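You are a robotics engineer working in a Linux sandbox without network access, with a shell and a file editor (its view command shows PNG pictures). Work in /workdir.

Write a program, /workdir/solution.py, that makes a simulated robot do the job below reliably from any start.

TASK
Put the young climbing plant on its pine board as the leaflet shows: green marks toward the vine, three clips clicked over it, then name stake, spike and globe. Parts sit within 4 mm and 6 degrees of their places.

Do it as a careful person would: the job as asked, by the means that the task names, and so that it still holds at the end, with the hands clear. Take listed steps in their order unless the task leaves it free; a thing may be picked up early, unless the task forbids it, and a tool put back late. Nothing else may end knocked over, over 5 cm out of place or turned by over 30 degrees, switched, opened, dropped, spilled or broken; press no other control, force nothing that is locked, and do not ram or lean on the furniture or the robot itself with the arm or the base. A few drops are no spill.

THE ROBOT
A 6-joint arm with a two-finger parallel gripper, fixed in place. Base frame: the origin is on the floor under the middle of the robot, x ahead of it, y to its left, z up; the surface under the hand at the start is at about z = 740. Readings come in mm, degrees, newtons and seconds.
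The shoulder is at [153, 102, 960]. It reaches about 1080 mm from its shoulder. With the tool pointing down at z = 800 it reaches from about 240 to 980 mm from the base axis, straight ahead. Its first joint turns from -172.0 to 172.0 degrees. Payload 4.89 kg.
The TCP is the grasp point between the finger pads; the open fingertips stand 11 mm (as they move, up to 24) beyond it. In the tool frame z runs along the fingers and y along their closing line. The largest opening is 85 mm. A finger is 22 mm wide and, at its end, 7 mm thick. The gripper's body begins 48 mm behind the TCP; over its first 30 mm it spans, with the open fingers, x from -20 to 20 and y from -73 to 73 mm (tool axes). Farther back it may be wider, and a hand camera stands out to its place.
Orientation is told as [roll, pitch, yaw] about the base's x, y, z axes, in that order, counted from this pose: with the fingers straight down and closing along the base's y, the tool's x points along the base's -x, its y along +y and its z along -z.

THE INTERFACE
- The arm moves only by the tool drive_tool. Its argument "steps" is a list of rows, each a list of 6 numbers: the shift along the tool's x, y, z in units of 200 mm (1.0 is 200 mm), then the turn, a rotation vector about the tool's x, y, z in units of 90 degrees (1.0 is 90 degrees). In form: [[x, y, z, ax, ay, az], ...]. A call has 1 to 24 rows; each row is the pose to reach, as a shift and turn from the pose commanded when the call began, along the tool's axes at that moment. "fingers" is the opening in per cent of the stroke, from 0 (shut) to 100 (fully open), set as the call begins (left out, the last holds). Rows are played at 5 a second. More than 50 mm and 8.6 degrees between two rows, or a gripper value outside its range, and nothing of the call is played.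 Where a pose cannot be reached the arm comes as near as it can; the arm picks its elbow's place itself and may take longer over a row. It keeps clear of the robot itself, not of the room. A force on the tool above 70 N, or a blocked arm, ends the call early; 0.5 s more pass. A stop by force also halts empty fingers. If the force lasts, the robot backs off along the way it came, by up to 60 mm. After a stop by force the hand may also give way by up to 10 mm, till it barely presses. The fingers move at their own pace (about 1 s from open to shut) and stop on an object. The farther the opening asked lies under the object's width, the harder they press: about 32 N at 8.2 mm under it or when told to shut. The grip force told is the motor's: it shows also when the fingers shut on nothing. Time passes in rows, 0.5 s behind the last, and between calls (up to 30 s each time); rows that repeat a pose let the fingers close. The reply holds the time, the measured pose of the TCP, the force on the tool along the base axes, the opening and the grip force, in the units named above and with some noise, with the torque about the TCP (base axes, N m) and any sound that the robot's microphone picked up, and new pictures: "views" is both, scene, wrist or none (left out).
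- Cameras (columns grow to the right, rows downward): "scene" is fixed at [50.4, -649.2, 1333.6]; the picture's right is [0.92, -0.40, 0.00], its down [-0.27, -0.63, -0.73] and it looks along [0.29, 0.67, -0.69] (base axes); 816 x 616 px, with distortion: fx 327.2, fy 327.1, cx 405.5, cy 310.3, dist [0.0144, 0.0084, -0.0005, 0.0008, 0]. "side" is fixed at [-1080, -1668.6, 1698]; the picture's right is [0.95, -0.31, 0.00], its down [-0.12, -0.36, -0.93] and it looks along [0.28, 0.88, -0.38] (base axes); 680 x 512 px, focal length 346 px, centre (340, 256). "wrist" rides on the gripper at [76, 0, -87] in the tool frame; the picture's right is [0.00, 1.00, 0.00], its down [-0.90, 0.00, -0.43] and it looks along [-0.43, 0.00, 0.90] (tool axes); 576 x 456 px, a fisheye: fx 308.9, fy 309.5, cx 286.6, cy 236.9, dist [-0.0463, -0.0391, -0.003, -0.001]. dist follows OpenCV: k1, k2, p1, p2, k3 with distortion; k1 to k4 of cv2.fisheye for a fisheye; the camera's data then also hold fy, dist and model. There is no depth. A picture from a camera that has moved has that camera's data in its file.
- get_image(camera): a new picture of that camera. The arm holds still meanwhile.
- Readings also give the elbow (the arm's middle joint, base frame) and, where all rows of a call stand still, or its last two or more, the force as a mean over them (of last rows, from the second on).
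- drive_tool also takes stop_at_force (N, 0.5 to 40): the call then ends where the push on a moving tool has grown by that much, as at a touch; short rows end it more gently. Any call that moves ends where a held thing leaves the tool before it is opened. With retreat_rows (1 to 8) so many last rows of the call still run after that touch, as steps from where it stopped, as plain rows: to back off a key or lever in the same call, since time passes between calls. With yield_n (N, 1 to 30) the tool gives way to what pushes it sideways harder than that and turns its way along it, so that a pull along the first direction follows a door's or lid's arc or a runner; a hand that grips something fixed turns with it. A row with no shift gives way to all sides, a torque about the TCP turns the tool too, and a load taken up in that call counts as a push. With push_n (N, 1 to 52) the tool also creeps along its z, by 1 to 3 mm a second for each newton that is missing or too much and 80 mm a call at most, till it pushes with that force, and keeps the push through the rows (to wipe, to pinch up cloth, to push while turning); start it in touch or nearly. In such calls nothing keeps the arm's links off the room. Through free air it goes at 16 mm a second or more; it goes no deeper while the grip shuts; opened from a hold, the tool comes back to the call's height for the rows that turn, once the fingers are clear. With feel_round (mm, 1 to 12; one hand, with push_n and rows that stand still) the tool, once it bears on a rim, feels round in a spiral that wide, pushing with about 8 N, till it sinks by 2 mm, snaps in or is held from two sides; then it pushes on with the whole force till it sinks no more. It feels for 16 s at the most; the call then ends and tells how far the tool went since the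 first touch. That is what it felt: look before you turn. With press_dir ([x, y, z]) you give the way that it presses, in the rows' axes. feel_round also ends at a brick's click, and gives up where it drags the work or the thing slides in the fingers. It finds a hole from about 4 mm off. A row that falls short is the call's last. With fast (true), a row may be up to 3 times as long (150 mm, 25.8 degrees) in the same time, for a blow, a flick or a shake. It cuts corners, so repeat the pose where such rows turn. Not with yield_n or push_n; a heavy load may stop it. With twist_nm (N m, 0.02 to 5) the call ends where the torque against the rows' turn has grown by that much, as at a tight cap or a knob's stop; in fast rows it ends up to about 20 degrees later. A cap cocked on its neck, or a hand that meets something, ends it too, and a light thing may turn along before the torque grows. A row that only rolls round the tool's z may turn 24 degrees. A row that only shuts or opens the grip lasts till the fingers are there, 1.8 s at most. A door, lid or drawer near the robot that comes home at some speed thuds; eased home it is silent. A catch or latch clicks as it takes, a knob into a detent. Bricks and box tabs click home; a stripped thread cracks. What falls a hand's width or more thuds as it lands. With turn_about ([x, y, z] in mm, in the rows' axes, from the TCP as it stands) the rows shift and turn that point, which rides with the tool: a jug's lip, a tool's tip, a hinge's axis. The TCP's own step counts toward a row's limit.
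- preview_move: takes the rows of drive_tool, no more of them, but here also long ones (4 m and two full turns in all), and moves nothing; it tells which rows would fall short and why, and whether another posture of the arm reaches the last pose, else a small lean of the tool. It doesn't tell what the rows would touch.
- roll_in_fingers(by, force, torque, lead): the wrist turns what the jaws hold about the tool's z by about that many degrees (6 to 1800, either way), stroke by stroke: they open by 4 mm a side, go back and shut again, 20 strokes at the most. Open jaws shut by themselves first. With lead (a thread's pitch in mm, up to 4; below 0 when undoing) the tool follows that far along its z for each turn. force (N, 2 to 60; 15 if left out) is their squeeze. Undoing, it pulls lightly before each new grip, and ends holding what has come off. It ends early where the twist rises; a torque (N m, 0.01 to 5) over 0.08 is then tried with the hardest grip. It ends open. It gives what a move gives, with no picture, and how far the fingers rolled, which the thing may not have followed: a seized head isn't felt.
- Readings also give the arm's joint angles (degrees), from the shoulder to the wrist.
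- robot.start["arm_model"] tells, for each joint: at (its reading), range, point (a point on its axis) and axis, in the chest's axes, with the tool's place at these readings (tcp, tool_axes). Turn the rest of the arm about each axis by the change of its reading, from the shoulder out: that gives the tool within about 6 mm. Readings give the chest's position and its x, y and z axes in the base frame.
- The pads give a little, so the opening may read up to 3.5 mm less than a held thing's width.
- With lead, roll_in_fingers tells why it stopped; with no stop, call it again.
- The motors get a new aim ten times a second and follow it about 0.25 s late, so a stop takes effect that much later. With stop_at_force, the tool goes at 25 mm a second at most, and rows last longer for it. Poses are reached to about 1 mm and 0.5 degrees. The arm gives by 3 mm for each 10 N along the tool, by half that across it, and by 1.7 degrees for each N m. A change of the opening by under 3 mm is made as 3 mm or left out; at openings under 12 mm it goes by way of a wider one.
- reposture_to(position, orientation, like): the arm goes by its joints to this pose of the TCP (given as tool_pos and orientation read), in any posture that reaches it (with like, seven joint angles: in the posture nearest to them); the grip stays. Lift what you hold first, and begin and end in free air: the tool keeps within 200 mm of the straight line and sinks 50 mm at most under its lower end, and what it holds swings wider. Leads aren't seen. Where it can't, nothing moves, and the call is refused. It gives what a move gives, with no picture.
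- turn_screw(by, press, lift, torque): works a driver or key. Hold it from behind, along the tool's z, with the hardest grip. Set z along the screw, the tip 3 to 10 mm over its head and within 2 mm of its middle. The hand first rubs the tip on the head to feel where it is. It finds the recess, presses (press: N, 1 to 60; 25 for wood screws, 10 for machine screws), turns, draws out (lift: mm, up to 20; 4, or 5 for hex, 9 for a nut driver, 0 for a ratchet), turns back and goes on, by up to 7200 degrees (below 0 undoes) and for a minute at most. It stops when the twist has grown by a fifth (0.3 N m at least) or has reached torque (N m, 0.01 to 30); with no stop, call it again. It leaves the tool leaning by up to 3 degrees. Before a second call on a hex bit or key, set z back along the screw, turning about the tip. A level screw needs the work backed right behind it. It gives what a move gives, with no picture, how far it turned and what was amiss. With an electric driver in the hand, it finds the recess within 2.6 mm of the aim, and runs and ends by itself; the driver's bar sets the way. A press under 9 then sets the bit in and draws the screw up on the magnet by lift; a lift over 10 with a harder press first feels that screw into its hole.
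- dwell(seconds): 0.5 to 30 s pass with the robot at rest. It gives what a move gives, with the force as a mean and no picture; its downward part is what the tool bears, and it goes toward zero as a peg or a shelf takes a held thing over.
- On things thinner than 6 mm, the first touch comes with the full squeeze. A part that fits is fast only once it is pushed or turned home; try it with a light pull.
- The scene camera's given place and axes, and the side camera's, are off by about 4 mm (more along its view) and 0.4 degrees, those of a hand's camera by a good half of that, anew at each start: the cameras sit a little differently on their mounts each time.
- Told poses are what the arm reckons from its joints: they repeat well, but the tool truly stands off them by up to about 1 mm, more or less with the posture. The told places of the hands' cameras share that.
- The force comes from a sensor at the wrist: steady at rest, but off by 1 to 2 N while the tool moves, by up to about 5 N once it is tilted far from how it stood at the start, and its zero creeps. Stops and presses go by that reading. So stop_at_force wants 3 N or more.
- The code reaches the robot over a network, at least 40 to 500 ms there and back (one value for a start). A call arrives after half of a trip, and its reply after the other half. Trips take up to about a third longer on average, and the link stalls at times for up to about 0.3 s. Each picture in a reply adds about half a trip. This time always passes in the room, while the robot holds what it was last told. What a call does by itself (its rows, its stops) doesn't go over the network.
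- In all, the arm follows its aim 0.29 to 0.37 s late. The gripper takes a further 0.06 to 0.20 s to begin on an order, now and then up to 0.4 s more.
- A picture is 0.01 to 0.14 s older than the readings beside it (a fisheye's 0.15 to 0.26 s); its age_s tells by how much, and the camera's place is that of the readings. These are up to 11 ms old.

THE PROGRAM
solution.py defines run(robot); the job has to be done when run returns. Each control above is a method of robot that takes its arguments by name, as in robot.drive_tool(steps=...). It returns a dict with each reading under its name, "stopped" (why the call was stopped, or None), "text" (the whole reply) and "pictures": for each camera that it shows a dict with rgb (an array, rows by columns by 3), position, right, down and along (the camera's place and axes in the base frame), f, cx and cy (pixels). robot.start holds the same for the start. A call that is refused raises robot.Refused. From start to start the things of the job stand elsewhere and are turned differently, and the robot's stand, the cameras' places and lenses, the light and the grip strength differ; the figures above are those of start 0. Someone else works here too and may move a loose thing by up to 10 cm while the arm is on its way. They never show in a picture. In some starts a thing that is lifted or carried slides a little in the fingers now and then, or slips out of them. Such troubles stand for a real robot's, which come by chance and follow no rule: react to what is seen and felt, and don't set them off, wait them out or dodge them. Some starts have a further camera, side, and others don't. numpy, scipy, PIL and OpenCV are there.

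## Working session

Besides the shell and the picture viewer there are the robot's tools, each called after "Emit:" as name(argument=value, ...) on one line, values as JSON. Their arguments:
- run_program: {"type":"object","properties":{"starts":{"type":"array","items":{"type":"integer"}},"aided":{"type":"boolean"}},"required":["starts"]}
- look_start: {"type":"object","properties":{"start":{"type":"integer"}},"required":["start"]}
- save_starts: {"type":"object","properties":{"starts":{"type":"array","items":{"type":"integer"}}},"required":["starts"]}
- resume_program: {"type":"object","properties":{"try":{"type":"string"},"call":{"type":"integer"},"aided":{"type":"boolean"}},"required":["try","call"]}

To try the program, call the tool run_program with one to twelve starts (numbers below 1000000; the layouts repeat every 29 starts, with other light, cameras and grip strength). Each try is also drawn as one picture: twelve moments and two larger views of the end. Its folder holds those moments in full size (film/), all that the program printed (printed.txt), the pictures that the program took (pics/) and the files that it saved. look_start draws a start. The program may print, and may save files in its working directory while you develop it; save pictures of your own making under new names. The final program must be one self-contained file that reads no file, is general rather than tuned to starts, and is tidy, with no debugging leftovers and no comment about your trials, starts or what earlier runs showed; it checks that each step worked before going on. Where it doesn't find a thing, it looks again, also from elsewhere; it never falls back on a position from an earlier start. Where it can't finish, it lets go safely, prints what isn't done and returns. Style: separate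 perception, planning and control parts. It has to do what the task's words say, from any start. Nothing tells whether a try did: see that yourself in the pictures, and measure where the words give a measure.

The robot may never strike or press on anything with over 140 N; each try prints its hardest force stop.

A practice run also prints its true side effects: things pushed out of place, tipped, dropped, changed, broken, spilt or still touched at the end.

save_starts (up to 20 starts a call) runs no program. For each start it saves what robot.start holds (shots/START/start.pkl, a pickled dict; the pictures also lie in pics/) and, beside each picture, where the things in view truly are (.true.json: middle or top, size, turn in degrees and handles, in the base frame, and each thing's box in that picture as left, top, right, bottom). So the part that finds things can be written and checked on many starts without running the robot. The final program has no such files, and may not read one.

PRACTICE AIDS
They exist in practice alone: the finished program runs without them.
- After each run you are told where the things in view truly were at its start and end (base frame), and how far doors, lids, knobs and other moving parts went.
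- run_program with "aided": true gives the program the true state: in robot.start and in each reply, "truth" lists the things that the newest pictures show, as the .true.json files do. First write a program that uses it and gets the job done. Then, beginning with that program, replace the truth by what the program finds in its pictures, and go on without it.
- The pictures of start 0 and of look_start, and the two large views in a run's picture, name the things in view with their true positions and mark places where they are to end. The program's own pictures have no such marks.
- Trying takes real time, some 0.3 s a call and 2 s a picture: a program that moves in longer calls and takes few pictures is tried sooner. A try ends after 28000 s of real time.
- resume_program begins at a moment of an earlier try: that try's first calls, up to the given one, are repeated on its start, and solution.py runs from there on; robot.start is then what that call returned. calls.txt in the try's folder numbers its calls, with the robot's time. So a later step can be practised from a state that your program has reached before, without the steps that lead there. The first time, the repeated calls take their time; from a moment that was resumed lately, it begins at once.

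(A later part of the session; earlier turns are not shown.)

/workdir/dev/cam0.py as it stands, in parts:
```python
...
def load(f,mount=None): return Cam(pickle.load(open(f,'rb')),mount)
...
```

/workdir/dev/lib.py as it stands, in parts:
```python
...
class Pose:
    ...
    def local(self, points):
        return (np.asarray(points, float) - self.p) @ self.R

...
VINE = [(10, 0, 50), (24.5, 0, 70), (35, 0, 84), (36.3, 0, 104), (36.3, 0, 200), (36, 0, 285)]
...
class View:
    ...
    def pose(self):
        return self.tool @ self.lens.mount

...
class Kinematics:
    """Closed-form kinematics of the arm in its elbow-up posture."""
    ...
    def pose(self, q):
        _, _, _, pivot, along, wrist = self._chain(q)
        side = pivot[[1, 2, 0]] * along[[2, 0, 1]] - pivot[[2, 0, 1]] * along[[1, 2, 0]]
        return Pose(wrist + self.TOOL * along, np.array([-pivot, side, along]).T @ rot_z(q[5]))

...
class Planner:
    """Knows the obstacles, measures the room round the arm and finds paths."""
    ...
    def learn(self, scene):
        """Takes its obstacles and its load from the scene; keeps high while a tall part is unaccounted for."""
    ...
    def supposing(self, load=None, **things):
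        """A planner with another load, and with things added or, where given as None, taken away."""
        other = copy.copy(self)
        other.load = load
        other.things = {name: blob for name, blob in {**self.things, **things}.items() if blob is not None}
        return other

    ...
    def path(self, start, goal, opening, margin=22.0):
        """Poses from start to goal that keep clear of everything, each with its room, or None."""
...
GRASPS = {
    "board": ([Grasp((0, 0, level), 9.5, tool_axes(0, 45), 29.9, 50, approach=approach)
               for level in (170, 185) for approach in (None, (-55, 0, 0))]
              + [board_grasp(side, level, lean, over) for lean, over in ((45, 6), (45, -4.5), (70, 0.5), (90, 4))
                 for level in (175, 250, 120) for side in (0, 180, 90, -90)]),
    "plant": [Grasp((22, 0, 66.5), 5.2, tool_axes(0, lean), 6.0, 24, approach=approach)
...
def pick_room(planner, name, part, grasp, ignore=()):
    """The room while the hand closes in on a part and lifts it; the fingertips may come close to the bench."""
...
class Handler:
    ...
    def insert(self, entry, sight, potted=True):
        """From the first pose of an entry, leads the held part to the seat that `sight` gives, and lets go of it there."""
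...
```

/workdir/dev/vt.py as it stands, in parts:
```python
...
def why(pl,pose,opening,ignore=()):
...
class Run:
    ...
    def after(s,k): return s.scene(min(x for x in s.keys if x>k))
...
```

```bash
cd /workdir && cat src/45_world.py src/60_control.py; cat v/t4.py; cat dev/mklog.py
```

```text
# ======================================================================================
# Planning: obstacles and paths
# ======================================================================================

STAND = (Blob(box_points((-95, -215, 780), (135, 120, 780), 25.0), 22.0)
         .joined(Blob(spaced([(-88, -177, 800), (-88, -177, 1540)], 25.0), 32.0))
         .joined(Blob(box_points((-60, -230, 1530), (20, -150, 1530), 40.0), 70.0)))
BLIND_FLOOR = 1110.0
UNSEEN_FLOORS = {"plant": BLIND_FLOOR, "board": BLIND_FLOOR, "pot": 890.0, "globe": 855.0, "spike": 840.0}


class Planner:
    """Knows the obstacles, measures the room round the arm and finds paths."""

    FAR = 60.0

    def __init__(self, kinematics):
        self.kin = kinematics
        self.things = {"stand": STAND}
        self.floor = BLIND_FLOOR
        self.mat = None
        self.load = None
        self.random = np.random.default_rng(0)

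    def learn(self, scene):
        """Takes its obstacles and its load from the scene; keeps high while a tall part is unaccounted for."""
        self.mat = scene.mat
        self.things = {name: BLOBS[kind_of(name)].placed(pose) for name, pose in scene.poses.items()}
        self.things["stand"] = STAND
        if scene.mat is not None:
            self.things.update({f"holder {k}": blob.placed(scene.mat) for k, blob in enumerate(HOLDER_BLOBS)})
        self.load = scene.held and BLOBS[kind_of(scene.held)].placed(scene.hold)
        known = set(scene.poses) | {scene.held}
        self.floor = max([MAT_TOP] + [floor for name, floor in UNSEEN_FLOORS.items() if name not in known])

    def supposing(self, load=None, **things):
        """A planner with another load, and with things added or, where given as None, taken away."""
        other = copy.copy(self)
        other.load = load
        other.things = {name: blob for name, blob in {**self.things, **things}.items() if blob is not None}
        return other

    def room(self, pose, opening, ignore=(), q=None, plenty=FAR):
        """The least gap, up to `plenty`, between arm, hand or load and the rest; hand and load may touch what is ignored."""
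        q = self.kin.joints(pose) if q is None else q
        if q is None:
            return -math.inf
        hand, links = Hand.at(opening), self.kin.links(q)
        corners = pose(hand.corners)
        load = self.load and self.load.placed(pose)
        least = min(self._room_from_self(links, corners, load, plenty),
                    (links.ends[2:, :, 2].min(axis=1) - links.radii[2:]).min() - self.floor,
                    self._room_from_back(links.ends[2:].reshape(-1, 3)) - 50,
                    self._room_from_back(np.vstack([corners, load.points]) if load else corners))
        if "floor" not in ignore:
            lowest = np.vstack([pose(hand.tips), load.points]) if load else pose(hand.tips)
            least = min(least, corners[len(hand.pad_corners):, 2].min() - self.floor, self._height(lowest))
            if "pot" in self.things and "pot" not in ignore:
                x, y, z = self.things["pot"].frame.local(lowest).T
                least = min(least, z[np.hypot(x, y) < POT_RADIUS - 12].min(initial=math.inf) - SOIL)
        middle = pose((15, 0, -70))
        centres = np.array([thing.centre for thing in self.things.values()])
        reaches = np.array([thing.reach for thing in self.things.values()])
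        from_arm = links.gaps(centres)[:, 1:].min(axis=1) - reaches
        from_hand = np.linalg.norm(centres - middle, axis=1) - reaches - 115
        from_load = np.linalg.norm(centres - load.centre, axis=1) - reaches - load.reach if load else reaches + self.FAR
        for (name, thing), *bounds in zip(self.things.items(), from_arm, from_hand, from_load):
            if bounds[0] < least:
                least = thing.least(lambda points: links.gaps(points)[:, 1:].min(axis=1), least)
            if bounds[1] < least and name not in ignore:
                least = thing.least(lambda points: hand.distance(pose.local(points)), least)
            if bounds[2] < least and name not in ignore:
                least = load.least(thing.distance, least)
        return least

    def _height(self, points):
        """How far the lowest of some points is above the mat, or above the bench beside it."""
        if self.floor > MAT_TOP or points[:, 2].min() > MAT_TOP + self.FAR:
            return points[:, 2].min() - self.floor
        local = self.mat.local(points)
        return (local[:, 2] + np.clip((np.abs(local[:, :2]) - MAT_HALF).max(axis=1) - 2, 0, MAT_THICK)).min()

    def _room_from_back(self, points):
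        """The gap to the strip behind the mat, where the leaflet stands, and to the wall and its shelf."""
        if self.mat is None:
            return math.inf
        depth, _, height = self.mat.local(points).T
        leaflet = np.maximum(0.81 * (200 - depth) + 0.58 * height, height - 280)
        shelf = np.maximum(250 - depth, 700 - height)
        return min(leaflet.min(), shelf.min(), 440 - depth.max())

    @staticmethod
    def _room_from_self(links, corners, load, plenty):
        """The gap from hand, wrist and load to the base and the long links."""
        gaps = [links.gaps(corners)[:, :3].min(), links.gaps(links.ends[4:].reshape(-1, 3))[:, :2].min() - 46]
        if load:
            gaps.append(load.least(lambda points: links.gaps(points)[:, :5].min(axis=1), plenty))
        return min(min(gaps) + 10, plenty)

    def room_along(self, poses, opening, ignore=(), enough=-math.inf):
        """The least room on straight lines through the poses; gives up once it is under `enough`."""
        least = self.FAR
        for a, b in zip(poses, poses[1:]):
            for pose in [a] + a.steps_to(b, 6):
                least = self.room(pose, opening, ignore, plenty=least)
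                if least < enough:
                    return least
        return least

    def path(self, start, goal, opening, margin=22.0):
        """Poses from start to goal that keep clear of everything, each with its room, or None."""
        qa, qb = self.kin.joints(start, give=20), self.kin.joints(goal)
        if qa is None or qb is None:
            return None
        ends = [(start, self.room(start, opening, q=qa)), (goal, self.room(goal, opening))]

        def clear(q):
            pose = self.kin.pose(q)
            wanted = min([margin] + [0.8 * room - 1 + 0.1 * np.linalg.norm(pose.p - end.p) for end, room in ends])
            return pose.R[2, 2] < 0.3 and self.room(pose, opening, q=q, plenty=wanted) >= wanted

        def free(a, b):
            count = self._steps(a, b, 14.0)
            order = sorted(range(1, count + 1), key=lambda k: -(k & -k))
            return all(clear(a + (b - a) * k / count) for k in order)

        corners = [qa, qb] if free(qa, qb) else self._detour(qa, qb, clear, free)
        if corners is None:
            return None
        dense = []
        for a, b in zip(corners, corners[1:]):
            count = self._steps(a, b, 5.0)
            dense += [a + (b - a) * k / count for k in range(1, count + 1)]
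        return self._paced(start, dense, opening)

    def _steps(self, a, b, length):
        sweep = np.abs(b - a) @ (13.0, 12.0, 9.0, 5.0, 4.5, 2.0)
        shift, turn = self.kin.pose(a).gap_to(self.kin.pose(b))
        return max(1, math.ceil(max(0.35 * sweep, shift + 2.5 * turn) / length))

    def _detour(self, qa, qb, clear, free):
        """Grows a tree from each end till they meet, then cuts corners."""
        trees = [[(qa, None)], [(qb, None)]]
        weights = np.array([3.0, 3.0, 2.0, 1.0, 1.0, 0.5])

        def trace(tree, index):
            return [] if index is None else trace(tree, tree[index][1]) + [tree[index][0]]

        for attempt in range(1500):
            spread = np.array([12.0, 14.0, 16.0, 20.0, 20.0, 20.0]) * (0.4 + attempt / 250)
            side = attempt % 2
            share = self.random.random() ** 2
            q = qa + (qb - qa) * (1 - share if side else share) + spread * self.random.normal(size=6)
            if np.any(q < self.kin.LOW) or np.any(q > self.kin.HIGH) or not clear(q):
                continue
            links = []
            for tree in trees:
                nearest = sorted(range(len(tree)), key=lambda k: np.linalg.norm((tree[k][0] - q) * weights))
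                links.append(next((k for k in nearest[:2] if free(tree[k][0], q)), None))
            if None not in links:
                corners = trace(trees[0], links[0]) + [q] + trace(trees[1], links[1])[::-1]
                return self._shortened(corners, free)
            for tree, link in zip(trees, links):
                if link is not None:
                    tree.append((q, link))
        return None

    @staticmethod
    def _shortened(corners, free):
        for _ in range(3):
            k = 1
            while k < len(corners) - 1:
                before, after = corners[k - 1], corners[k + 1]
                pulled = 0.6 * corners[k] + 0.2 * (before + after)
                if free(before, after):
                    del corners[k]
                    continue
                if free(before, pulled) and free(pulled, after):
                    corners[k] = pulled
                k += 1
        return corners

    def _paced(self, start, dense, opening):
        """Thins a dense path out to rows: long ones in the open, short ones near things."""
        rows, last, previous, pace = [], start, None, 1.0
        for k, q in enumerate(dense):
            pose = self.kin.pose(q)
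            if k % 3 == 0:
                pace = max(self.room(pose, opening, q=q, plenty=45) / 45, 0.3)
            shift, turn = last.gap_to(pose)
            if previous is not None and (shift > 45 * pace or turn > 8 * pace):
                rows.append(previous)
                last = previous
            previous = pose
        return rows + [previous]


# ======================================================================================
# Control: moving the arm and the fingers
# ======================================================================================

class Trouble(Exception):
    """A step did not work out."""


class Dropped(Trouble):
    """What the fingers held has left them."""


class Moved(Trouble):
    """The pot is no longer where it was."""


class Arm:
    """Drives the robot by poses in the base frame and keeps its latest readings."""

    def __init__(self, robot):
        self.robot = robot
        self.reply = robot.start
        self.aim = self.pose
        self.trail = []
        self.sounds = []
        self.empty_under = None

    @property
    def pose(self):
        turn = Rotation.from_euler("xyz", self.reply["orientation"], degrees=True).as_matrix()
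        return Pose(self.reply["tool_pos"], turn @ TOOL_DOWN)

    @property
    def opening(self):
        return float(self.reply["grip_width"])

    def _note(self, reply):
        self.reply = {**self.reply, **reply}
        self.sounds += [line[6:].strip() for line in reply["text"].splitlines() if line.startswith("heard:")]

    def has_heard(self, word, since):
        return any(word in sound for sound in self.sounds[since:])

    def _check_grip(self):
        if self.empty_under is not None and self.opening < self.empty_under:
            self.empty_under = None
            raise Dropped("it slipped out of the fingers")

    def picture(self, camera="wrist"):
        self._note(self.robot.get_image(camera=camera))
        self._check_grip()
        return self.reply["pictures"][camera]

    def play(self, poses, step=49.0, **options):
        """Plays poses as rows of at most `step`. False where the call was stopped or fell short."""
        poses = [row for a, b in zip([self.aim] + poses, poses) for row in a.steps_to(b, step)]
        for first in range(0, len(poses), 24):
            part = [self.aim] + poses[first:first + 24]
            rows = [np.r_[self.aim.local(pose.p) / 200, vec_of(self.aim.R.T @ pose.R) / 90].tolist() for pose in part[1:]]
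            try:
                self._note(self.robot.drive_tool(steps=rows, **options))
            except self.robot.Refused as refusal:
                raise Trouble(f"a move was refused: {refusal}") from refusal
            gaps = np.array([self.pose.gap_to(pose) for pose in part])
            arrived = not self.reply["stopped"] and np.all(gaps[-1] < (8, 4))
            self.aim = part[-1] if arrived else self.pose
            self.trail += part[:np.argmin(gaps @ (1, 3))]
            self._check_grip()
            if not arrived:
                return False
        return True

    def line(self, goal, step=20.0, **options):
        """A straight move in rows of at most `step`."""
        return self.play([goal, goal], step, **options)

    def settle(self, goal, step=15.0):
        """A straight move through free air that ends with the readings on the goal."""
        for _ in range(3):
            if not self.line(goal, step):
                raise Trouble("the arm was held up")
            self.aim = self.pose
            shift, turn = self.aim.gap_to(goal)
            if shift < 0.35 and turn < 0.2:
                break

    def retrace(self, is_clear):
        """Goes back the way it came, up to the first pose that is clear."""
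        way = [self.aim]
        while self.trail and len(way) < 40 and not is_clear(way[-1]):
            way.append(self.trail.pop())
        rest = list(self.trail)
        self.play(way[1:], 12)
        self.trail = rest

    def grip(self, opening):
        self.play([self.aim] * 4, fingers=float(np.clip(opening / 0.85, 0, 100)))
        return self.opening

    def watch_grip(self, asked):
        """From now on, fingers that close much further, or as far as was asked of them, have lost their load."""
        self.empty_under = max(self.opening - 3, asked + 0.8)

    def release(self, opening):
        self.empty_under = None
        self.grip(opening)
import sys,collections; sys.path.insert(0,'/workdir/dev')
from vt import *
R=Run(sys.argv[1]); k=int(sys.argv[2]); s=R.after(k)
st=pickle.load(open(f'/workdir/shots/{R.n}/start.pkl','rb')); pl=Planner(Kinematics(st)); pl.learn(s)
P=s.poses['plant']; print('plant in mat',s.mat.local(P.p),s.mat.R.T@P.R)
c=collections.Counter(); 
for i,g in enumerate(SHIFTING_GRASPS['plant']):
    r=pick_room(pl,'plant',P,g); t=P@g.pose
    if t.R[2,2]>-0.3: continue
    n=len(list(itertools.islice(standing_seats(pl,'plant',g.pose.inverse(),g.width),1)))
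    print(i,'pt',g.pose((0,0,20)).round(0),'dir',g.pose.R[:,2].round(2),'room',round(r,1),'seats',n,why(pl.supposing(plant=None),t,24),'|',why(pl.supposing(plant=None),P@g.standoff,24))
v=R.view(k); cv2.imwrite('/workdir/v/a.png',overlay(v,[(SHAPES['plant'],P)]))
# mklog.py [run folder, step] [-x experiment]: solution.py with logging, optionally set to resume at a step
import sys,pickle,base64,glob
A=sys.argv[1:]; extra=''
if '-x' in A: i=A.index('-x'); extra=open(f'/workdir/dev/{A[i+1]}.py').read()+'\n'+'\n'.join(A[i+2:])+'\n'; A=A[:i]
s=''.join(open(f).read() for f in sorted(glob.glob('/workdir/src/*.py')))
open('/workdir/dev/full.py','w').write(s)
s+=open('/workdir/dev/log.py').read()
if A:
    m=pickle.load(open(f'/workdir/runs/{A[0]}/meta.pkl','rb')); k=A[1]
    st=m[int(k)]['state'] if k.isdigit() else m['step '+k]; print('resume at call',st['calls'])
    s+=f'STATE={base64.b64encode(pickle.dumps(st))!r}\n'
open('/workdir/solution.py','w').write(s+extra)
```

```bash
cd /workdir && cat src/37_scene.py src/35_search.py
```

```text
# ======================================================================================
# Perception: what is believed of the parts
# ======================================================================================

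# The share of a part's edges that a picture has to show.
CONVINCING = {"pot": 0.55, "board": 0.5, "plant": 0.45, "clip": 0.55, "stake": 0.55, "spike": 0.55, "globe": 0.55}
FAINT = 0.38
# The share from which on a close look leaves no doubt.
CLEAR = {"pot": 0.0, "board": 0.8, "plant": 0.68, "clip": 0.8, "stake": 0.7, "spike": 0.75, "globe": 0.75}
# How far the filled pot, and each part in it, may stray along and about its own axes.
PLAY = {"pot": (0.4, 0.4, 0.4, 0.02, 0.02, 0.3),
        "board": (0.8, 0.8, 0.4, 0.8, 0.8, 0.6), "plant": (1.0, 1.0, 2.0, 1.0, 0.3, 4.0), "clip": (2.5, 1.0, 1.0, 2, 2, 3),
        "stake": (0.5, 0.5, 0.3, 0.7, 1.0, 2.0), "spike": (0.4, 0.4, 0.8, 0.7, 0.7, 0.01), "globe": (0.6, 0.6, 1.0, 1.5, 1.5, 0.01)}


def convincing(name, sighting):
    """Whether the newest view of a sighting bears it out."""
    return sighting.counts[-1] >= 12 and sighting.shares[-1] >= CONVINCING[kind_of(name)]


def unspun(pose):
    """The pose of a round part without the turn about its own axis, which can't be seen."""
    yaw = bearing(pose.R[:, 2])
    return Pose(pose.p, rot_z(yaw) @ rot_y(pose.tilt) @ rot_z(-yaw if pose.tilt < 30 else 0))


class Scene:
    """The believed poses of the mat and the parts, and of the part in the hand."""

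    def __init__(self):
        self.mat = None
        self.poses, self.shares = {}, {}
        self.potted = []
        self.held, self.hold = None, None

    @property
    def loose(self):
        return {name: pose for name, pose in self.poses.items() if name not in self.potted}

    def screens(self, *names):
        """The things that may hide the named parts."""
        things = [(SHAPES[kind_of(other)], pose) for other, pose in self.poses.items() if other not in names]
        return things + [(SHAPES["holders"], self.mat)]

    def in_sight(self, name, eye, target):
        return not any(shape.hides(pose.local(eye), pose.local([target]))[0] for shape, pose in self.screens(name))

    def centre(self, name):
        return self.poses[name](SHAPES[kind_of(name)].centre)

    def landmark(self, name):
        """The point of a part that is best looked at."""
        return self.poses[name]({"pot": (0, 0, SOIL), "plant": (15, 0, 70)}.get(name, SHAPES[kind_of(name)].centre))

    def place(self, name, pose):
        """Notes a part's pose; it takes along what has been put into it."""
        for other in [other for other in self.potted if parent_of(other) == name]:
            self.place(other, pose @ self.poses[name].inverse() @ self.poses[other])
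        if name in CLIPS and pose.tilt > 90:
            pose = pose @ Pose(R=rot_x(180))
        self.poses[name] = unspun(pose) if name in ROUND else pose

    def accept(self, name, sighting):
        self.place(name, sighting.pose)
        self.shares[name] = sighting.share

    def is_usual(self, name, pose):
        """Whether a pose is one of those in which a part usually rests."""
        local = self.mat.inverse() @ pose
        if name == "stake" and local.gap_to(STAKE_IN_HOLDER)[0] < 8:
            return True
        return any(abs(local.p[2] - ground(local.p) - rest.p[2]) < 2.5 and abs(local.tilt - rest.tilt) < 4
                   for rest, _, _ in RESTS[kind_of(name)])

    def is_plain(self, name):
        """Whether a part is in the pot, or was last seen clearly and resting as usual."""
        return name in self.potted or self.shares[name] >= CLEAR[kind_of(name)] and self.is_usual(name, self.poses[name])

    def swap(self, one, other):
        for known in (self.poses, self.shares):
            known[one], known[other] = known[other], known[one]

    def lifted(self, name, hold):
        self.held, self.hold = name, hold
        self.forget(name)

    def released(self, pose, potted=False):
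        """Notes where the held part was let go; None where that is unknown."""
        if pose is not None:
            self.place(self.held, pose)
        self.potted += [self.held] * potted
        self.held, self.hold = None, None

    def forget(self, name):
        del self.poses[name]
        self.potted = [other for other in self.potted if other != name]

    def fit_mat(self, views, slack):
        freedom = (15, 15, 0.01, 0.01, 0.01, 2)
        self.mat = fit_shape(SHAPES["mat"], views, self.mat, freedom, self.screens(), slack).pose

    def fit(self, name, views, guess, freedom, slack=4.0, frame=None):
        return fit_shape(SHAPES[kind_of(name)], views, guess, freedom, self.screens(name), slack, frame)

    def fit_resting(self, name, views, guess, slack=5.0):
        """Fits a part that rests on the bench, level if that explains the views, else at any slant."""
        kind = kind_of(name)
        pivot = Pose(guess.p if guess.tilt < 30 else guess(SHAPES[kind].centre))
        beside = (np.abs(self.mat.local(pivot.p)[:2]) - MAT_HALF).max()
        if guess.tilt > 30 or kind == "stake":
            best = self.fit(name, views, guess, (6, 6, 1.0, 3, 3, 8), slack, pivot)
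        else:
            height = MAT_TOP - MAT_THICK * (beside > 0) + RESTS[kind][0][0].p[2]
            level = Pose.upright(*guess.p[:2], height, guess.yaw)
            if name == "pot" and self.potted:
                return self.fit_filled_pot(views, level, slack)
            best = self.fit(name, views, level, (8, 8, 0.4, 0.1, 0.1, 8), slack, Pose(level.p))
        odd = kind == "clip" and beside > -25 or not self.is_usual(name, guess)
        if name != "pot" and (odd or best.share < (0.65 if len(views) == 1 else CLEAR[kind])):
            for start in (guess, best.pose):
                other = self.fit(name, views, start, (8, 8, 4, 10, 10, 8), slack, pivot)
                best = other if other.share > best.share + (0.02 if odd else 0.1) else best
        return best

    def fit_filled_pot(self, views, guess, slack):
        """Fits the pot together with what stands in it."""
        within = {name: self.poses["pot"].inverse() @ self.poses[name] for name in ["pot"] + self.potted}
        pieces = [(material, pose(corners)) for name, pose in within.items() for material, corners in PIECES[kind_of(name)]]
        return fit_shape(Shape(pieces), views, guess, (8, 8, 0.1, 0.02, 0.02, 8), self.screens(*within), slack)

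    def track(self, name, views, slack=5.0):
        """Refits a part near its believed pose. False where the newest view doesn't show it there."""
        guess = self.poses[name]
        if name in self.potted:
            guess = guess if name == "plant" else seat_of(name, self.poses)
            sighting = self.fit(name, views, guess, PLAY[kind_of(name)], slack)
        elif name == "pot" and self.potted:
            steady = Pose.upright(*guess.p[:2], MAT_TOP, guess.yaw)
            sighting = self.fit(name, views, steady, PLAY["pot"], min(slack, 3.0))
            if sighting.share < 0.75:
                moved = self.fit(name, views, self.fit_resting(name, views, guess, 7.0).pose, PLAY["pot"], 2.0)
                sighting = moved if moved.count > 60 and moved.share > sighting.share + 0.1 else sighting
        else:
            sighting = self.fit_resting(name, views, guess, slack)
        if not convincing(name, sighting):
            sighting = None if name in self.potted else self._second_opinion(name, views[-1], sighting)
        if sighting:
            self.accept(name, sighting)
        return sighting is not None

    def _second_opinion(self, name, view, sighting):
        """Upholds a doubtful sighting where the newest view alone agrees with it or, as in glare, shows nothing better."""
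        if sighting.counts[-1] < 12:
            return None
        rival = self.fit(name, [view], sighting.pose, (10, 10, 0.5, 0.5, 0.5, 10), 10.0, Pose(sighting.pose.p))
        if convincing(name, rival) and np.all(np.less(rival.pose.gap_to(sighting.pose), (3, 4))):
            return rival
        return sighting if sighting.shares[-1] > max(FAINT, rival.share - 0.15) else None

    def find(self, name, views, near=None, doubt=0.1):
        """Searches the whole bench, or the surroundings of a point, for a part; `doubt` raises the bar."""
        kind = kind_of(name)
        chart = Chart(views, self.mat, *self._area(name, near), 2.5)
        guesses = [(score, guess) for score, guess in chart.guesses(kind, 8 if kind == "clip" else 3) if score > 0.25]
        if kind == "stake":
            guesses.insert(0, (0.6, self.mat @ STAKE_IN_HOLDER))
        if name == "pot" and self.potted:
            guesses += [(score, Pose(guess.p, self.poses["pot"].R @ rot_z(turn)))
                        for score, guess in guesses for turn in (0, 10, -10, 22, -22)]
        return self._choose(name, guesses, lambda guess: self.fit_resting(name, views, guess, 7.0), CONVINCING[kind] + doubt)

    def find_fallen(self, name, views, near=None, bar=0.0):
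        """Searches for a part that may lie in any way and on anything; its share has to beat `bar`."""
        kind = kind_of(name)
        middle, half = self._area(name, near)
        top = 420 if near is not None or kind in ("board", "plant") else 160
        volume = Volume(views, self.mat, np.append(middle - half, -MAT_THICK), np.append(middle + half, top), self.screens(name))

        def fit(guess):
            return self.fit(name, views, guess, np.full(6, 8.0), 7.0, Pose(guess(SHAPES[kind].centre)))

        return self._choose(name, volume.guesses(kind, 8), fit, max(bar, 0.6), enough=2.0)

    def refind(self, name, views, near):
        """The pose near a point that explains several views best, be the part upright or fallen."""
        seen = name in self.poses and self.track(name, views) or self.find(name, views, near)
        share = self.shares[name] if seen else 0.0
        if name != "pot" and len(views) > 1 and share < CLEAR[kind_of(name)] + 0.05:
            return self.find_fallen(name, views, near, share + 0.04) or seen
        return seen

    def _area(self, name, near):
        """The middle and the half sides of the area to be searched, in the mat's frame."""
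        if near is None:
            return np.array([20, 0]), np.array([260, 560])
        return self.mat.local(near)[:2], np.full(2, 140 + SHAPES[kind_of(name)].reach)

    def _choose(self, name, guesses, fit, bar, enough=1.5):
        """Accepts the best of the fitted guesses that shows enough of its edges, above the bench and at a free place."""
        best, found = 0.0, None
        for score, guess in guesses:
            if best < min(enough, score + 1) and not self._taken(name, guess):
                sighting = fit(guess)
                points = self.mat.local(sighting.pose(BLOBS[kind_of(name)].points))
                sunk = points[np.all(np.abs(points[:, :2]) < np.add(MAT_HALF, 30), axis=1), 2].min(initial=0) < -MAT_THICK - 6
                if (sighting.count >= 15 and sighting.share >= bar and score + sighting.share > best
                        and not sunk and not self._taken(name, sighting.pose)):
                    best, found = score + sighting.share, sighting
        if found:
            self.accept(name, found)
        return found is not None

    def _taken(self, name, pose):
        """Whether another part is already known to be there."""
        centre = pose(SHAPES[kind_of(name)].centre)
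        return any(np.linalg.norm(self.centre(other) - centre) < 18 for other in self.poses if other != name)

    def follow(self, view, but=None):
        """Looks for the small loose parts that are no longer where this view should show them."""
        for name in [name for name in self.loose if name != but and name in CLIPS + ROUND]:
            matches = Matches(view, SHAPES[kind_of(name)], self.poses[name], self.screens(name), 3)
            near = np.linalg.norm(self.centre(name) - view.pose.p) < 400
            if near and matches.count >= 30 and matches.share() < 0.3 and not self.track(name, [view]):
                self.find(name, [view], self.centre(name), doubt=0.25)

    def weigh(self, view):
        """Refits the part in the hand, which may have slid. False where the view doesn't show it there."""
        shape, guess = SHAPES[kind_of(self.held)], view.tool @ self.hold
        frame = view.tool @ Pose((0, 0, 14))

        def merit(sighting):
            slide = sighting.pose(guess.local(frame.p)) - frame.p
            return sighting.share - 0.03 * flat(slide) - 0.012 * abs(slide[2]) - 0.005 * sighting.pose.gap_to(guess)[1]

        best = fit_shape(shape, [view], guess, np.ones(6), slack=0.0)
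        near = fit_shape(shape, [view], guess, (1.0, 0.3, 1.0, 0.7, 1.0, 0.7), slack=2.5, frame=frame)
        best = near if near.share > best.share + (-0.02 if self.held == "globe" else 0.04) else best
        if best.share < 0.75:
            starts = [frame.nudged((0, 0, 0, 0, tilt, 0)) @ frame.inverse() @ guess for tilt in (0, -8, 8)]
            slid = max((fit_shape(shape, [view], start, (reach, 0.6, reach, 2, 12, 2), slack=9.0, frame=frame)
                        for start in starts for reach in (2.5, 8)), key=merit)
            best = slid if merit(slid) > merit(best) + 0.08 else best
        if convincing(self.held, best):
            self.hold = view.tool.inverse() @ best.pose
        view.screens.append((shape, view.tool @ self.hold))
        return convincing(self.held, best)


# ======================================================================================
# Perception: searching the bench
# ======================================================================================

def mirrored(points):
    return np.vstack([points, np.multiply(points, (1, -1, 1))])


def along_board(levels, side):
    return mirrored([(-6, side, level) for level in levels])


# Clues to a part: a material, points of the part that should show it, and points that should not.
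PLAIN_STRETCHES = (10, 25, 70, 115, 180, 250, 320, 370, 393)
SPIKE_CORE = [(0, 0, z) for z in (12, 26, 40, 58, 66, 74)]
CLUES = {
    "pot": [("soil", ring_points(62, SOIL, 12), ring_points(92, SOIL, 12)),
            ("hole", np.vstack([ring_points(17, SOIL, 6, (-16, 0)), mirrored([(30, 10, SOIL), (30, 3, SOIL)]),
                                ring_points(6, SOIL, 3, (-28.6, -47.2)), [(-30, 47.2, SOIL)]]),
             mirrored([(-54, 12, SOIL), (50, 12, SOIL), (30, 36, SOIL), (0, 45, SOIL)]))],
    "board": [("plastic", along_board(NOTCHES, 6), along_board(np.add.outer(NOTCHES, (-15, 15)).ravel(), 6)),
              ("pale", along_board(PLAIN_STRETCHES, 5), along_board(PLAIN_STRETCHES, 24)),
              ("pale", along_board((8, 392), 3), along_board((-12, 412), 3))],
    "plant": [("dark", ring_points(16, 50, 6, (-4, 0)), ring_points(38, 50, 8)),
              ("green", [(36, 0, z) for z in (110, 150, 190)] + [leaf_lines(leaf)[0][4] for leaf in LEAVES],
               mirrored([(36, 18, 130), (36, 20, 200), (-10, 0, 50)]))],
    "clip": [("plastic", mirrored([(-18, 3, 7), (-12, 3, 7), (-6, 3, 7), (-3, 11, 7), (3, 13, 7), (11, 15, 7), (18, 15, 7)]),
              mirrored([(8, 3, 7), (17, 6, 7), (-16, 14, 7), (-28, 2, 7), (28, 14, 7), (8, 24, 7)]))],
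    "stake": [("pale", mirrored([(0, 19, 84), (0, 19, 64), (0, 8, 84), (0, 2, 50), (0, 2, 30), (0, 2, 10)]),
               mirrored([(0, 30, 74), (0, 12, 95), (0, 16, 52), (0, 13, 30), (0, 12, 8), (0, 2, -7)]))],
    "spike": [("clay", np.vstack([ring_points(12, 78, 8), SPIKE_CORE[:3]]), ring_points(24, 70, 8)),
              ("hole", ring_points(3, 78, 3), ring_points(12.5, 78, 8))],
    "lying spike": [(material, SPIKE_CORE + [(0, 9, 66), (0, -9, 66)],
                     mirrored([(0, 14, 12), (0, 19, 40), (0, 23, 66), (0, 5, 87)])) for material in ("clay", "red")],
    "globe": [("blue", np.vstack([ring_points(17, 72, 8), [(0, 0, 72), (0, 0, 15), (0, 0, 35)]]), ring_points(33, 72, 8))],
}
# The ways a part can rest on the bench: its pose, the steps of heading worth trying, and its clues.
RESTS = {
    "pot": [(Pose(), 7.5, CLUES["pot"])],
    "board": [(Pose((-200, 0, 18), rot_y(90)), 2.0, CLUES["board"])],
    "plant": [(Pose(), 6.0, CLUES["plant"])],
    "clip": [(Pose((0, 0, 7)), 7.5, CLUES["clip"])],
    "stake": [(Pose((-44, 0, 1), rot_y(90)), 6.0, CLUES["stake"])],
    "spike": [(Pose(), 360, CLUES["spike"]), (Pose((-39, 0, 4), rot_y(79)), 7.5, CLUES["lying spike"])],
    "globe": [(Pose(), 360, CLUES["globe"]), (Pose((-48, 0, 5), rot_y(75)), 7.5, CLUES["globe"])],
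}


def ground(spots):
    """The bench's height under points given in the mat's frame, eased over the mat's edge."""
    return -MAT_THICK * ramp((np.abs(spots[..., :2]) - MAT_HALF).max(axis=-1), -6, 14)


class Chart:
    """A patch of the bench seen from above, pieced together from several views."""

    def __init__(self, views, frame, middle, half, step, stepped=True):
        self.views, self.frame, self.step = views, frame, step
        axes = [np.arange(m - h, m + h + step / 2, step) for m, h in zip(middle, half)]
        self.spots = np.stack(np.meshgrid(*axes, [0.0], indexing="ij"), axis=-1)[:, :, 0]
        if stepped:
            self.spots[..., 2] = ground(self.spots)
        self._shades = {}

    def layer(self, rule, height):
        """The mean of a rule over the views at a height above the bench, and where there was any view."""
        if height not in self._shades:
            points, self._shades[height] = self.frame(self.spots + height * Z).astype(np.float32), []
            for view in self.views:
                local = view.pose.local(points)
                pixels = view.pixels(local)
                weight = (view.read(view.open_area, pixels) > 0.9) * (300 / np.linalg.norm(local, axis=-1)) ** 3
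                self._shades[height].append((view.shade(view.read(view.rgb, pixels)), weight.astype(np.float32)))
        total = sum(weight for _, weight in self._shades[height])
        return sum(rule(*shade) * weight for shade, weight in self._shades[height]) / (total + 1e-6), total > 0

    def shifted(self, layer, by):
        """For each spot, the layer's value at a given offset from it."""
        move = np.array([[1, 0, -round(by[1] / self.step)], [0, 1, -round(by[0] / self.step)]], np.float32)
        return cv2.warpAffine(layer, move, layer.shape[::-1], flags=cv2.INTER_NEAREST)

    def guesses(self, kind, count):
        """The likeliest poses of a part for each way it can rest, with their scores, best first."""
        layers, options = {}, []
        for rest, turn, clues in RESTS[kind]:
            best = np.full(self.spots.shape[:2], -np.inf, np.float32)
            yaws = np.zeros_like(best)
            for yaw in np.arange(0, 360, turn):
                score = np.zeros_like(best)
                for material, inside, outside in clues:
                    for points, sign in ((inside, 1), (outside, -1)):
                        for point in rest(points) @ rot_z(yaw).T:
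                            key = material, 6 * round(max(point[2], 0) / 6)
                            if key not in layers:
                                layers[key] = self.layer(MATERIALS[material], key[1])[0].astype(np.float32)
                            score += self.shifted(layers[key], point) * (sign / len(points) / len(clues))
                yaws[score > best] = yaw
                best = np.maximum(best, score)
            for _ in range(count):
                index = np.unravel_index(np.argmax(best), best.shape)
                spot = self.spots[index]
                options.append((float(best[index]), self.frame @ Pose.upright(*spot, yaws[index]) @ rest))
                best[np.linalg.norm(self.spots - spot, axis=-1) < 16] = -np.inf
        return sorted(options, key=lambda option: -option[0])


def find_mat(views):
    """The pose of the grey mat on the wooden bench, x away from the robot, and how much of its rim shows."""
    chart = Chart(views, Pose((0, 0, MAT_TOP)), (450, 0), (800, 1200), 8.0, stepped=False)
    warmth, seen = chart.layer(lambda light, warm, green: warm, 0)
    warmth, seen = warmth.astype(np.float32), seen.astype(np.float32)
    corners = np.array([(1, 1), (-1, 1), (-1, -1), (1, -1), (1, 1)]) * MAT_HALF
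    rim = spaced(corners, 45.0)[:-1]
    outward = np.sign(rim) * (np.abs(rim) >= np.subtract(MAT_HALF, 1))
    best = (-math.inf, None)
    for yaw in np.arange(0, 180, 1.5):
        turn, score = rot_z(yaw)[:2, :2], 0.0
        for inner, outer in zip((rim - 16 * outward) @ turn.T, (rim + 12 * outward) @ turn.T):
            step = np.clip(chart.shifted(warmth, outer) - chart.shifted(warmth, inner), -0.2, 0.2)
            score = score + step * chart.shifted(seen, inner) * chart.shifted(seen, outer) / (0.2 * len(rim))
        index = np.unravel_index(np.argmax(score), score.shape)
        if score[index] > best[0]:
            centre = chart.frame(chart.spots[index])
            best = float(score[index]), Pose.upright(*centre, yaw if heading(yaw) @ centre > 0 else yaw - 180)
    return best[1], best[0]


def colour_cast(views, mat):
    """The tint that the camera gives to the grey mat."""
    points, shades = mat(box_points((-140, -400, 0), (140, 400, 0), 20.0))[None], []
    for view in views:
        pixels = view.project(points)
        shades.append(np.log(view.read(view.rgb, pixels)[view.read(view.open_area, pixels) > 0.9] + 14))
    shades = np.vstack(shades)
    return np.median(shades - shades.mean(axis=1, keepdims=True), axis=0)
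```

```bash
cd /workdir && cat dev/vt.py | head -120; cat > v/t5.py <<'EOF'
import sys,collections; sys.path.insert(0,'/workdir/dev')
from vt import *
R=Run(sys.argv[1]); k=int(sys.argv[2]); s=R.after(k)
st=pickle.load(open(f'/workdir/shots/{R.n}/start.pkl','rb')); pl=Planner(Kinematics(st)); pl.learn(s)
P=s.poses['plant']; print('plant in mat',s.mat.local(P.p),s.mat.R.T@P.R)
print('vine heights',s.mat.local(P(VINE))[:,2].round(1), 'pot', s.mat.local(s.poses['pot'].p), 'mat', s.mat.p, s.mat.yaw)
for i,g in enumerate(GRASPS['plant']):
    r=pick_room(pl,'plant',P,g); t=P@g.pose
    print(i,'pt',g.pose((0,0,20)).round(0),'dir',g.pose.R[:,2].round(2),'room',round(r,1),why(pl.supposing(plant=None),t,24),'|',why(pl.supposing(plant=None),P@g.standoff,24))
EOF
OMP_NUM_THREADS=1 python3 v/t5.py 048 142; ls runs | tail -30
```

```text
import sys,glob,json,time; sys.path.insert(0,'/workdir/dev')
from lib import *
np.set_printoptions(precision=2,suppress=True,linewidth=170)
def loadv(f,lens):
    d=pickle.load(open(f,'rb'))
    tool=Pose(d['tool_pos'],Rotation.from_euler('xyz',d['orientation'],degrees=True).as_matrix()@TOOL_DOWN)
    v=View(d,lens,tool,d['grip']); v.truth=d.get('truth'); v.raw=d['rgb']; v.name=f.split('/')[-1]; return v
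def start_truth(n): return true_poses(json.load(open(f'/workdir/shots/{n}/pics/000_scene.true.json'))['things'])
def setcast(lens,views,M):
    P=M(box_points((-140,-400,0),(140,400,0.01),20))[None]; t=[]
    for v in views:
        px=v.project(P); ok=v.read(v.open_area,px)>0.9; t.append(np.log(v.read(v.rgb,px)[ok]+14))
    t=np.vstack(t); lens.cast=np.median(t-t.mean(1,keepdims=True),axis=0)
def draw(v,shape,pose,screens=(),size=300,pad=15):
    m=Matches(v,shape,pose,list(screens),2)
    if not m.count: return np.zeros((size,size,3),np.uint8)
    lo,hi=m.pixels.min(0),m.pixels.max(0); c=(lo+hi)/2; s=size/(max(hi-lo)+2*pad)
    A=np.array([[s,0,size/2-s*c[0]],[0,s,size/2-s*c[1]]]); im=cv2.warpAffine(np.ascontiguousarray(v.raw[:,:,::-1]),A,(size,size),flags=cv2.INTER_CUBIC)
    ok=((np.abs(m.offsets)<1.2)*m.merits).max(1)>0.15
    for p,o,cr in zip(m.pixels,ok,m.creases): cv2.circle(im,tuple(np.round((p@A[:,:2].T+A[:,2])*16).astype(int)),16,((0,255,255) if cr else (255,255,0)) if o else (0,0,255),-1,cv2.LINE_AA,4)
    cv2.putText(im,f'{v.name[:-4]} {m.share():.2f}',(2,12),0,0.42,(255,0,255),1); return im
def sheet(ims,cols,out='/workdir/v/a.png'):
    while len(ims)%cols: ims.append(np.zeros_like(ims[0]))
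    cv2.imwrite(out,np.vstack([np.hstack(ims[i:i+cols]) for i in range(0,len(ims),cols)]))
def delta(A,B): D=A.inverse()@B; return np.r_[D.p,vec_of(D.R)]
def resid(views,shape,pose,screens=()):
    R={}
    for v in views:
        m=Matches(v,shape,pose,list(screens),3)
        if not m.count: continue
        g,t=m.pull(np.zeros(m.count),1.0); sc=np.linalg.norm(pose(m.points)-v.pose.p,axis=1)/309
        for k in set(m.materials):
            r=(m.materials==k)&(t>0.5)&~m.creases; R.setdefault(k,[]).extend((g*sc)[r])
    return {str(k):(round(float(np.median(v)),2),round(float(np.std(v)),2)) for k,v in R.items() if len(v)}
def run_lens(n):
    x,c=pickle.load(open('/workdir/dev/mounts.pkl','rb'))[n]; l=Lens(); l.mount=Pose(x[:3],rot_vec(x[3:])); l.cast=c; return l
def why(pl,pose,opening,ignore=()):
    q=pl.kin.joints(pose)
    if q is None:
        k=copy.copy(pl.kin); k.LOW=np.full(6,-999); k.HIGH=np.full(6,999); q=k.joints(pose); return f'kin {None if q is None else q.round(0)}'
    o=copy.copy(pl); out={}
    o.things={'x':Blob([(9e3,0,0)],1)}; out['base']=o.room(pose,opening,ignore); o.mat=None; o.floor=749.01; out['self']=o.room(pose,opening,ignore); o.mat=pl.mat; o.floor=pl.floor
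    for n,t in pl.things.items():
        o.things={n:t}; r=o.room(pose,opening,ignore)
        if r<out['base']-1e-6: out[n]=r
    return ' '.join(f'{k}:{v:.0f}' for k,v in out.items() if v<15)
def up(x): return None if x is None else Pose(*x)
class Run:
    def __init__(s,name):
        s.dir=glob.glob(f'/workdir/runs/{name}*')[0]; s.meta=pickle.load(open(s.dir+'/meta.pkl','rb')); s.n=int(s.dir.split('start')[-1]); s.keys=[k for k in s.meta if isinstance(k,int)]
        st=s.meta[s.keys[-1]]['state']; s.lens=Lens(up(st['mount'])); s.lens.cast=st['cast']; s.first=s.keys[0]
        have=sorted(int(f.split('/')[-1].split('_')[0]) for f in glob.glob(s.dir+'/pics/*_wrist.png')); s.file=dict(zip(s.keys,have[-len(s.keys):]))
    def view(s,k):
        m=s.meta[k]; f=f'{s.dir}/pics/{s.file[k]:03d}_wrist'; d=json.load(open(f+'.json')); d['rgb']=cv2.imread(f+'.png')[:,:,::-1].copy()
        tool=Pose(m['tool_pos'],Rotation.from_euler('xyz',m['orientation'],degrees=True).as_matrix()@TOOL_DOWN)
        v=View(d,s.lens,tool,m['grip']); v.truth=m['truth']; v.raw=d['rgb']; v.name=f'{k}.pkl'; v.where=m['where']; return v
    def scene(s,k):
        st=s.meta[k]['state'] if isinstance(k,int) else s.meta['step '+k]; c=Scene(); c.mat=up(st['mat']); c.poses={k:up(v) for k,v in st['poses'].items()}; c.potted=list(st['potted']); c.held=st['held']; c.hold=up(st['hold']); return c
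    def after(s,k): return s.scene(min(x for x in s.keys if x>k))
KEY={'pot':('nursery',(0,0,62.5)),'board':('pine',(0,0,200)),'plant':('climbing',(8,0,169)),'stake':('name',(0,0,44)),'spike':('spike',(0,0,39)),'globe':('globe',(0,0,48)),'clip':('clip',(0,0,0))}
def terr(name,pose,truth):
    k,c=KEY[kind_of(name)]; c=pose(c); T=[t for t in truth or [] if k in t['name']]
    if not T: return None
    t=min(T,key=lambda t:np.linalg.norm(c-t['centre'])); return c-t['centre']
def overlay(v,things,scale=1.5):
    im=cv2.resize(np.ascontiguousarray(v.raw[:,:,::-1]),None,fx=scale,fy=scale,interpolation=cv2.INTER_CUBIC)
    for i,(shape,pose) in enumerate(things):
        m=Matches(v,shape,pose,[t for j,t in enumerate(things) if j!=i],2)
        if not m.count: continue
        ok=((np.abs(m.offsets)<1.2)*m.merits).max(1)>0.15
        for p,o in zip(m.pixels,ok): cv2.circle(im,tuple(np.round(((p+.5)*scale-.5)*16).astype(int)),18,(255,255,0) if o else (0,0,255),-1,cv2.LINE_AA,4)
    cv2.putText(im,v.name[:-4],(2,14),0,0.5,(255,0,255),1); return im
plant in mat [ -8.13 216.62  33.54] [[-0.02  0.56  0.83]
 [-0.06  0.83 -0.56]
 [-1.   -0.06  0.02]]
vine heights [24.5 10.5  0.2 -0.7  1.2  3.2] pot [ 54.98 -40.31  -0.75] mat [ 683.51 -121.34  749.  ] -0.5120237133117561
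0 pt [23.  0. 66.] dir [ 0.71  0.   -0.71] room -inf base:1 self:1 board:-47 | board:-45
1 pt [23.  0. 66.] dir [ 0.62  0.   -0.79] room -inf base:0 self:0 board:-46 | board:-37
2 pt [22.  0. 66.] dir [ 0.5   0.   -0.87] room -inf base:-1 self:-0 board:-38 | kin None
3 pt [23.  0. 66.] dir [ 0.71  0.   -0.71] room -inf base:1 self:1 board:-47 | board:-47
4 pt [23.  0. 66.] dir [ 0.62  0.   -0.79] room -inf base:0 self:0 board:-46 | board:-39
5 pt [22.  0. 66.] dir [ 0.5   0.   -0.87] room -inf base:-1 self:-0 board:-38 | kin None
029_start5
029_start9
030_start0
031_start0
032_start0
033_start14
033_start21
034_start1
034_start2
034_start3
034_start5
035_start1
036_start1
037_start1
038_start3
039_start3
040_start2
040_start4
040_start5
040_start6
040_start7
040_start8
041_start7
042_start7
043_start1
044_start1
045_start7
046_start1
047_start7
048_start7
```

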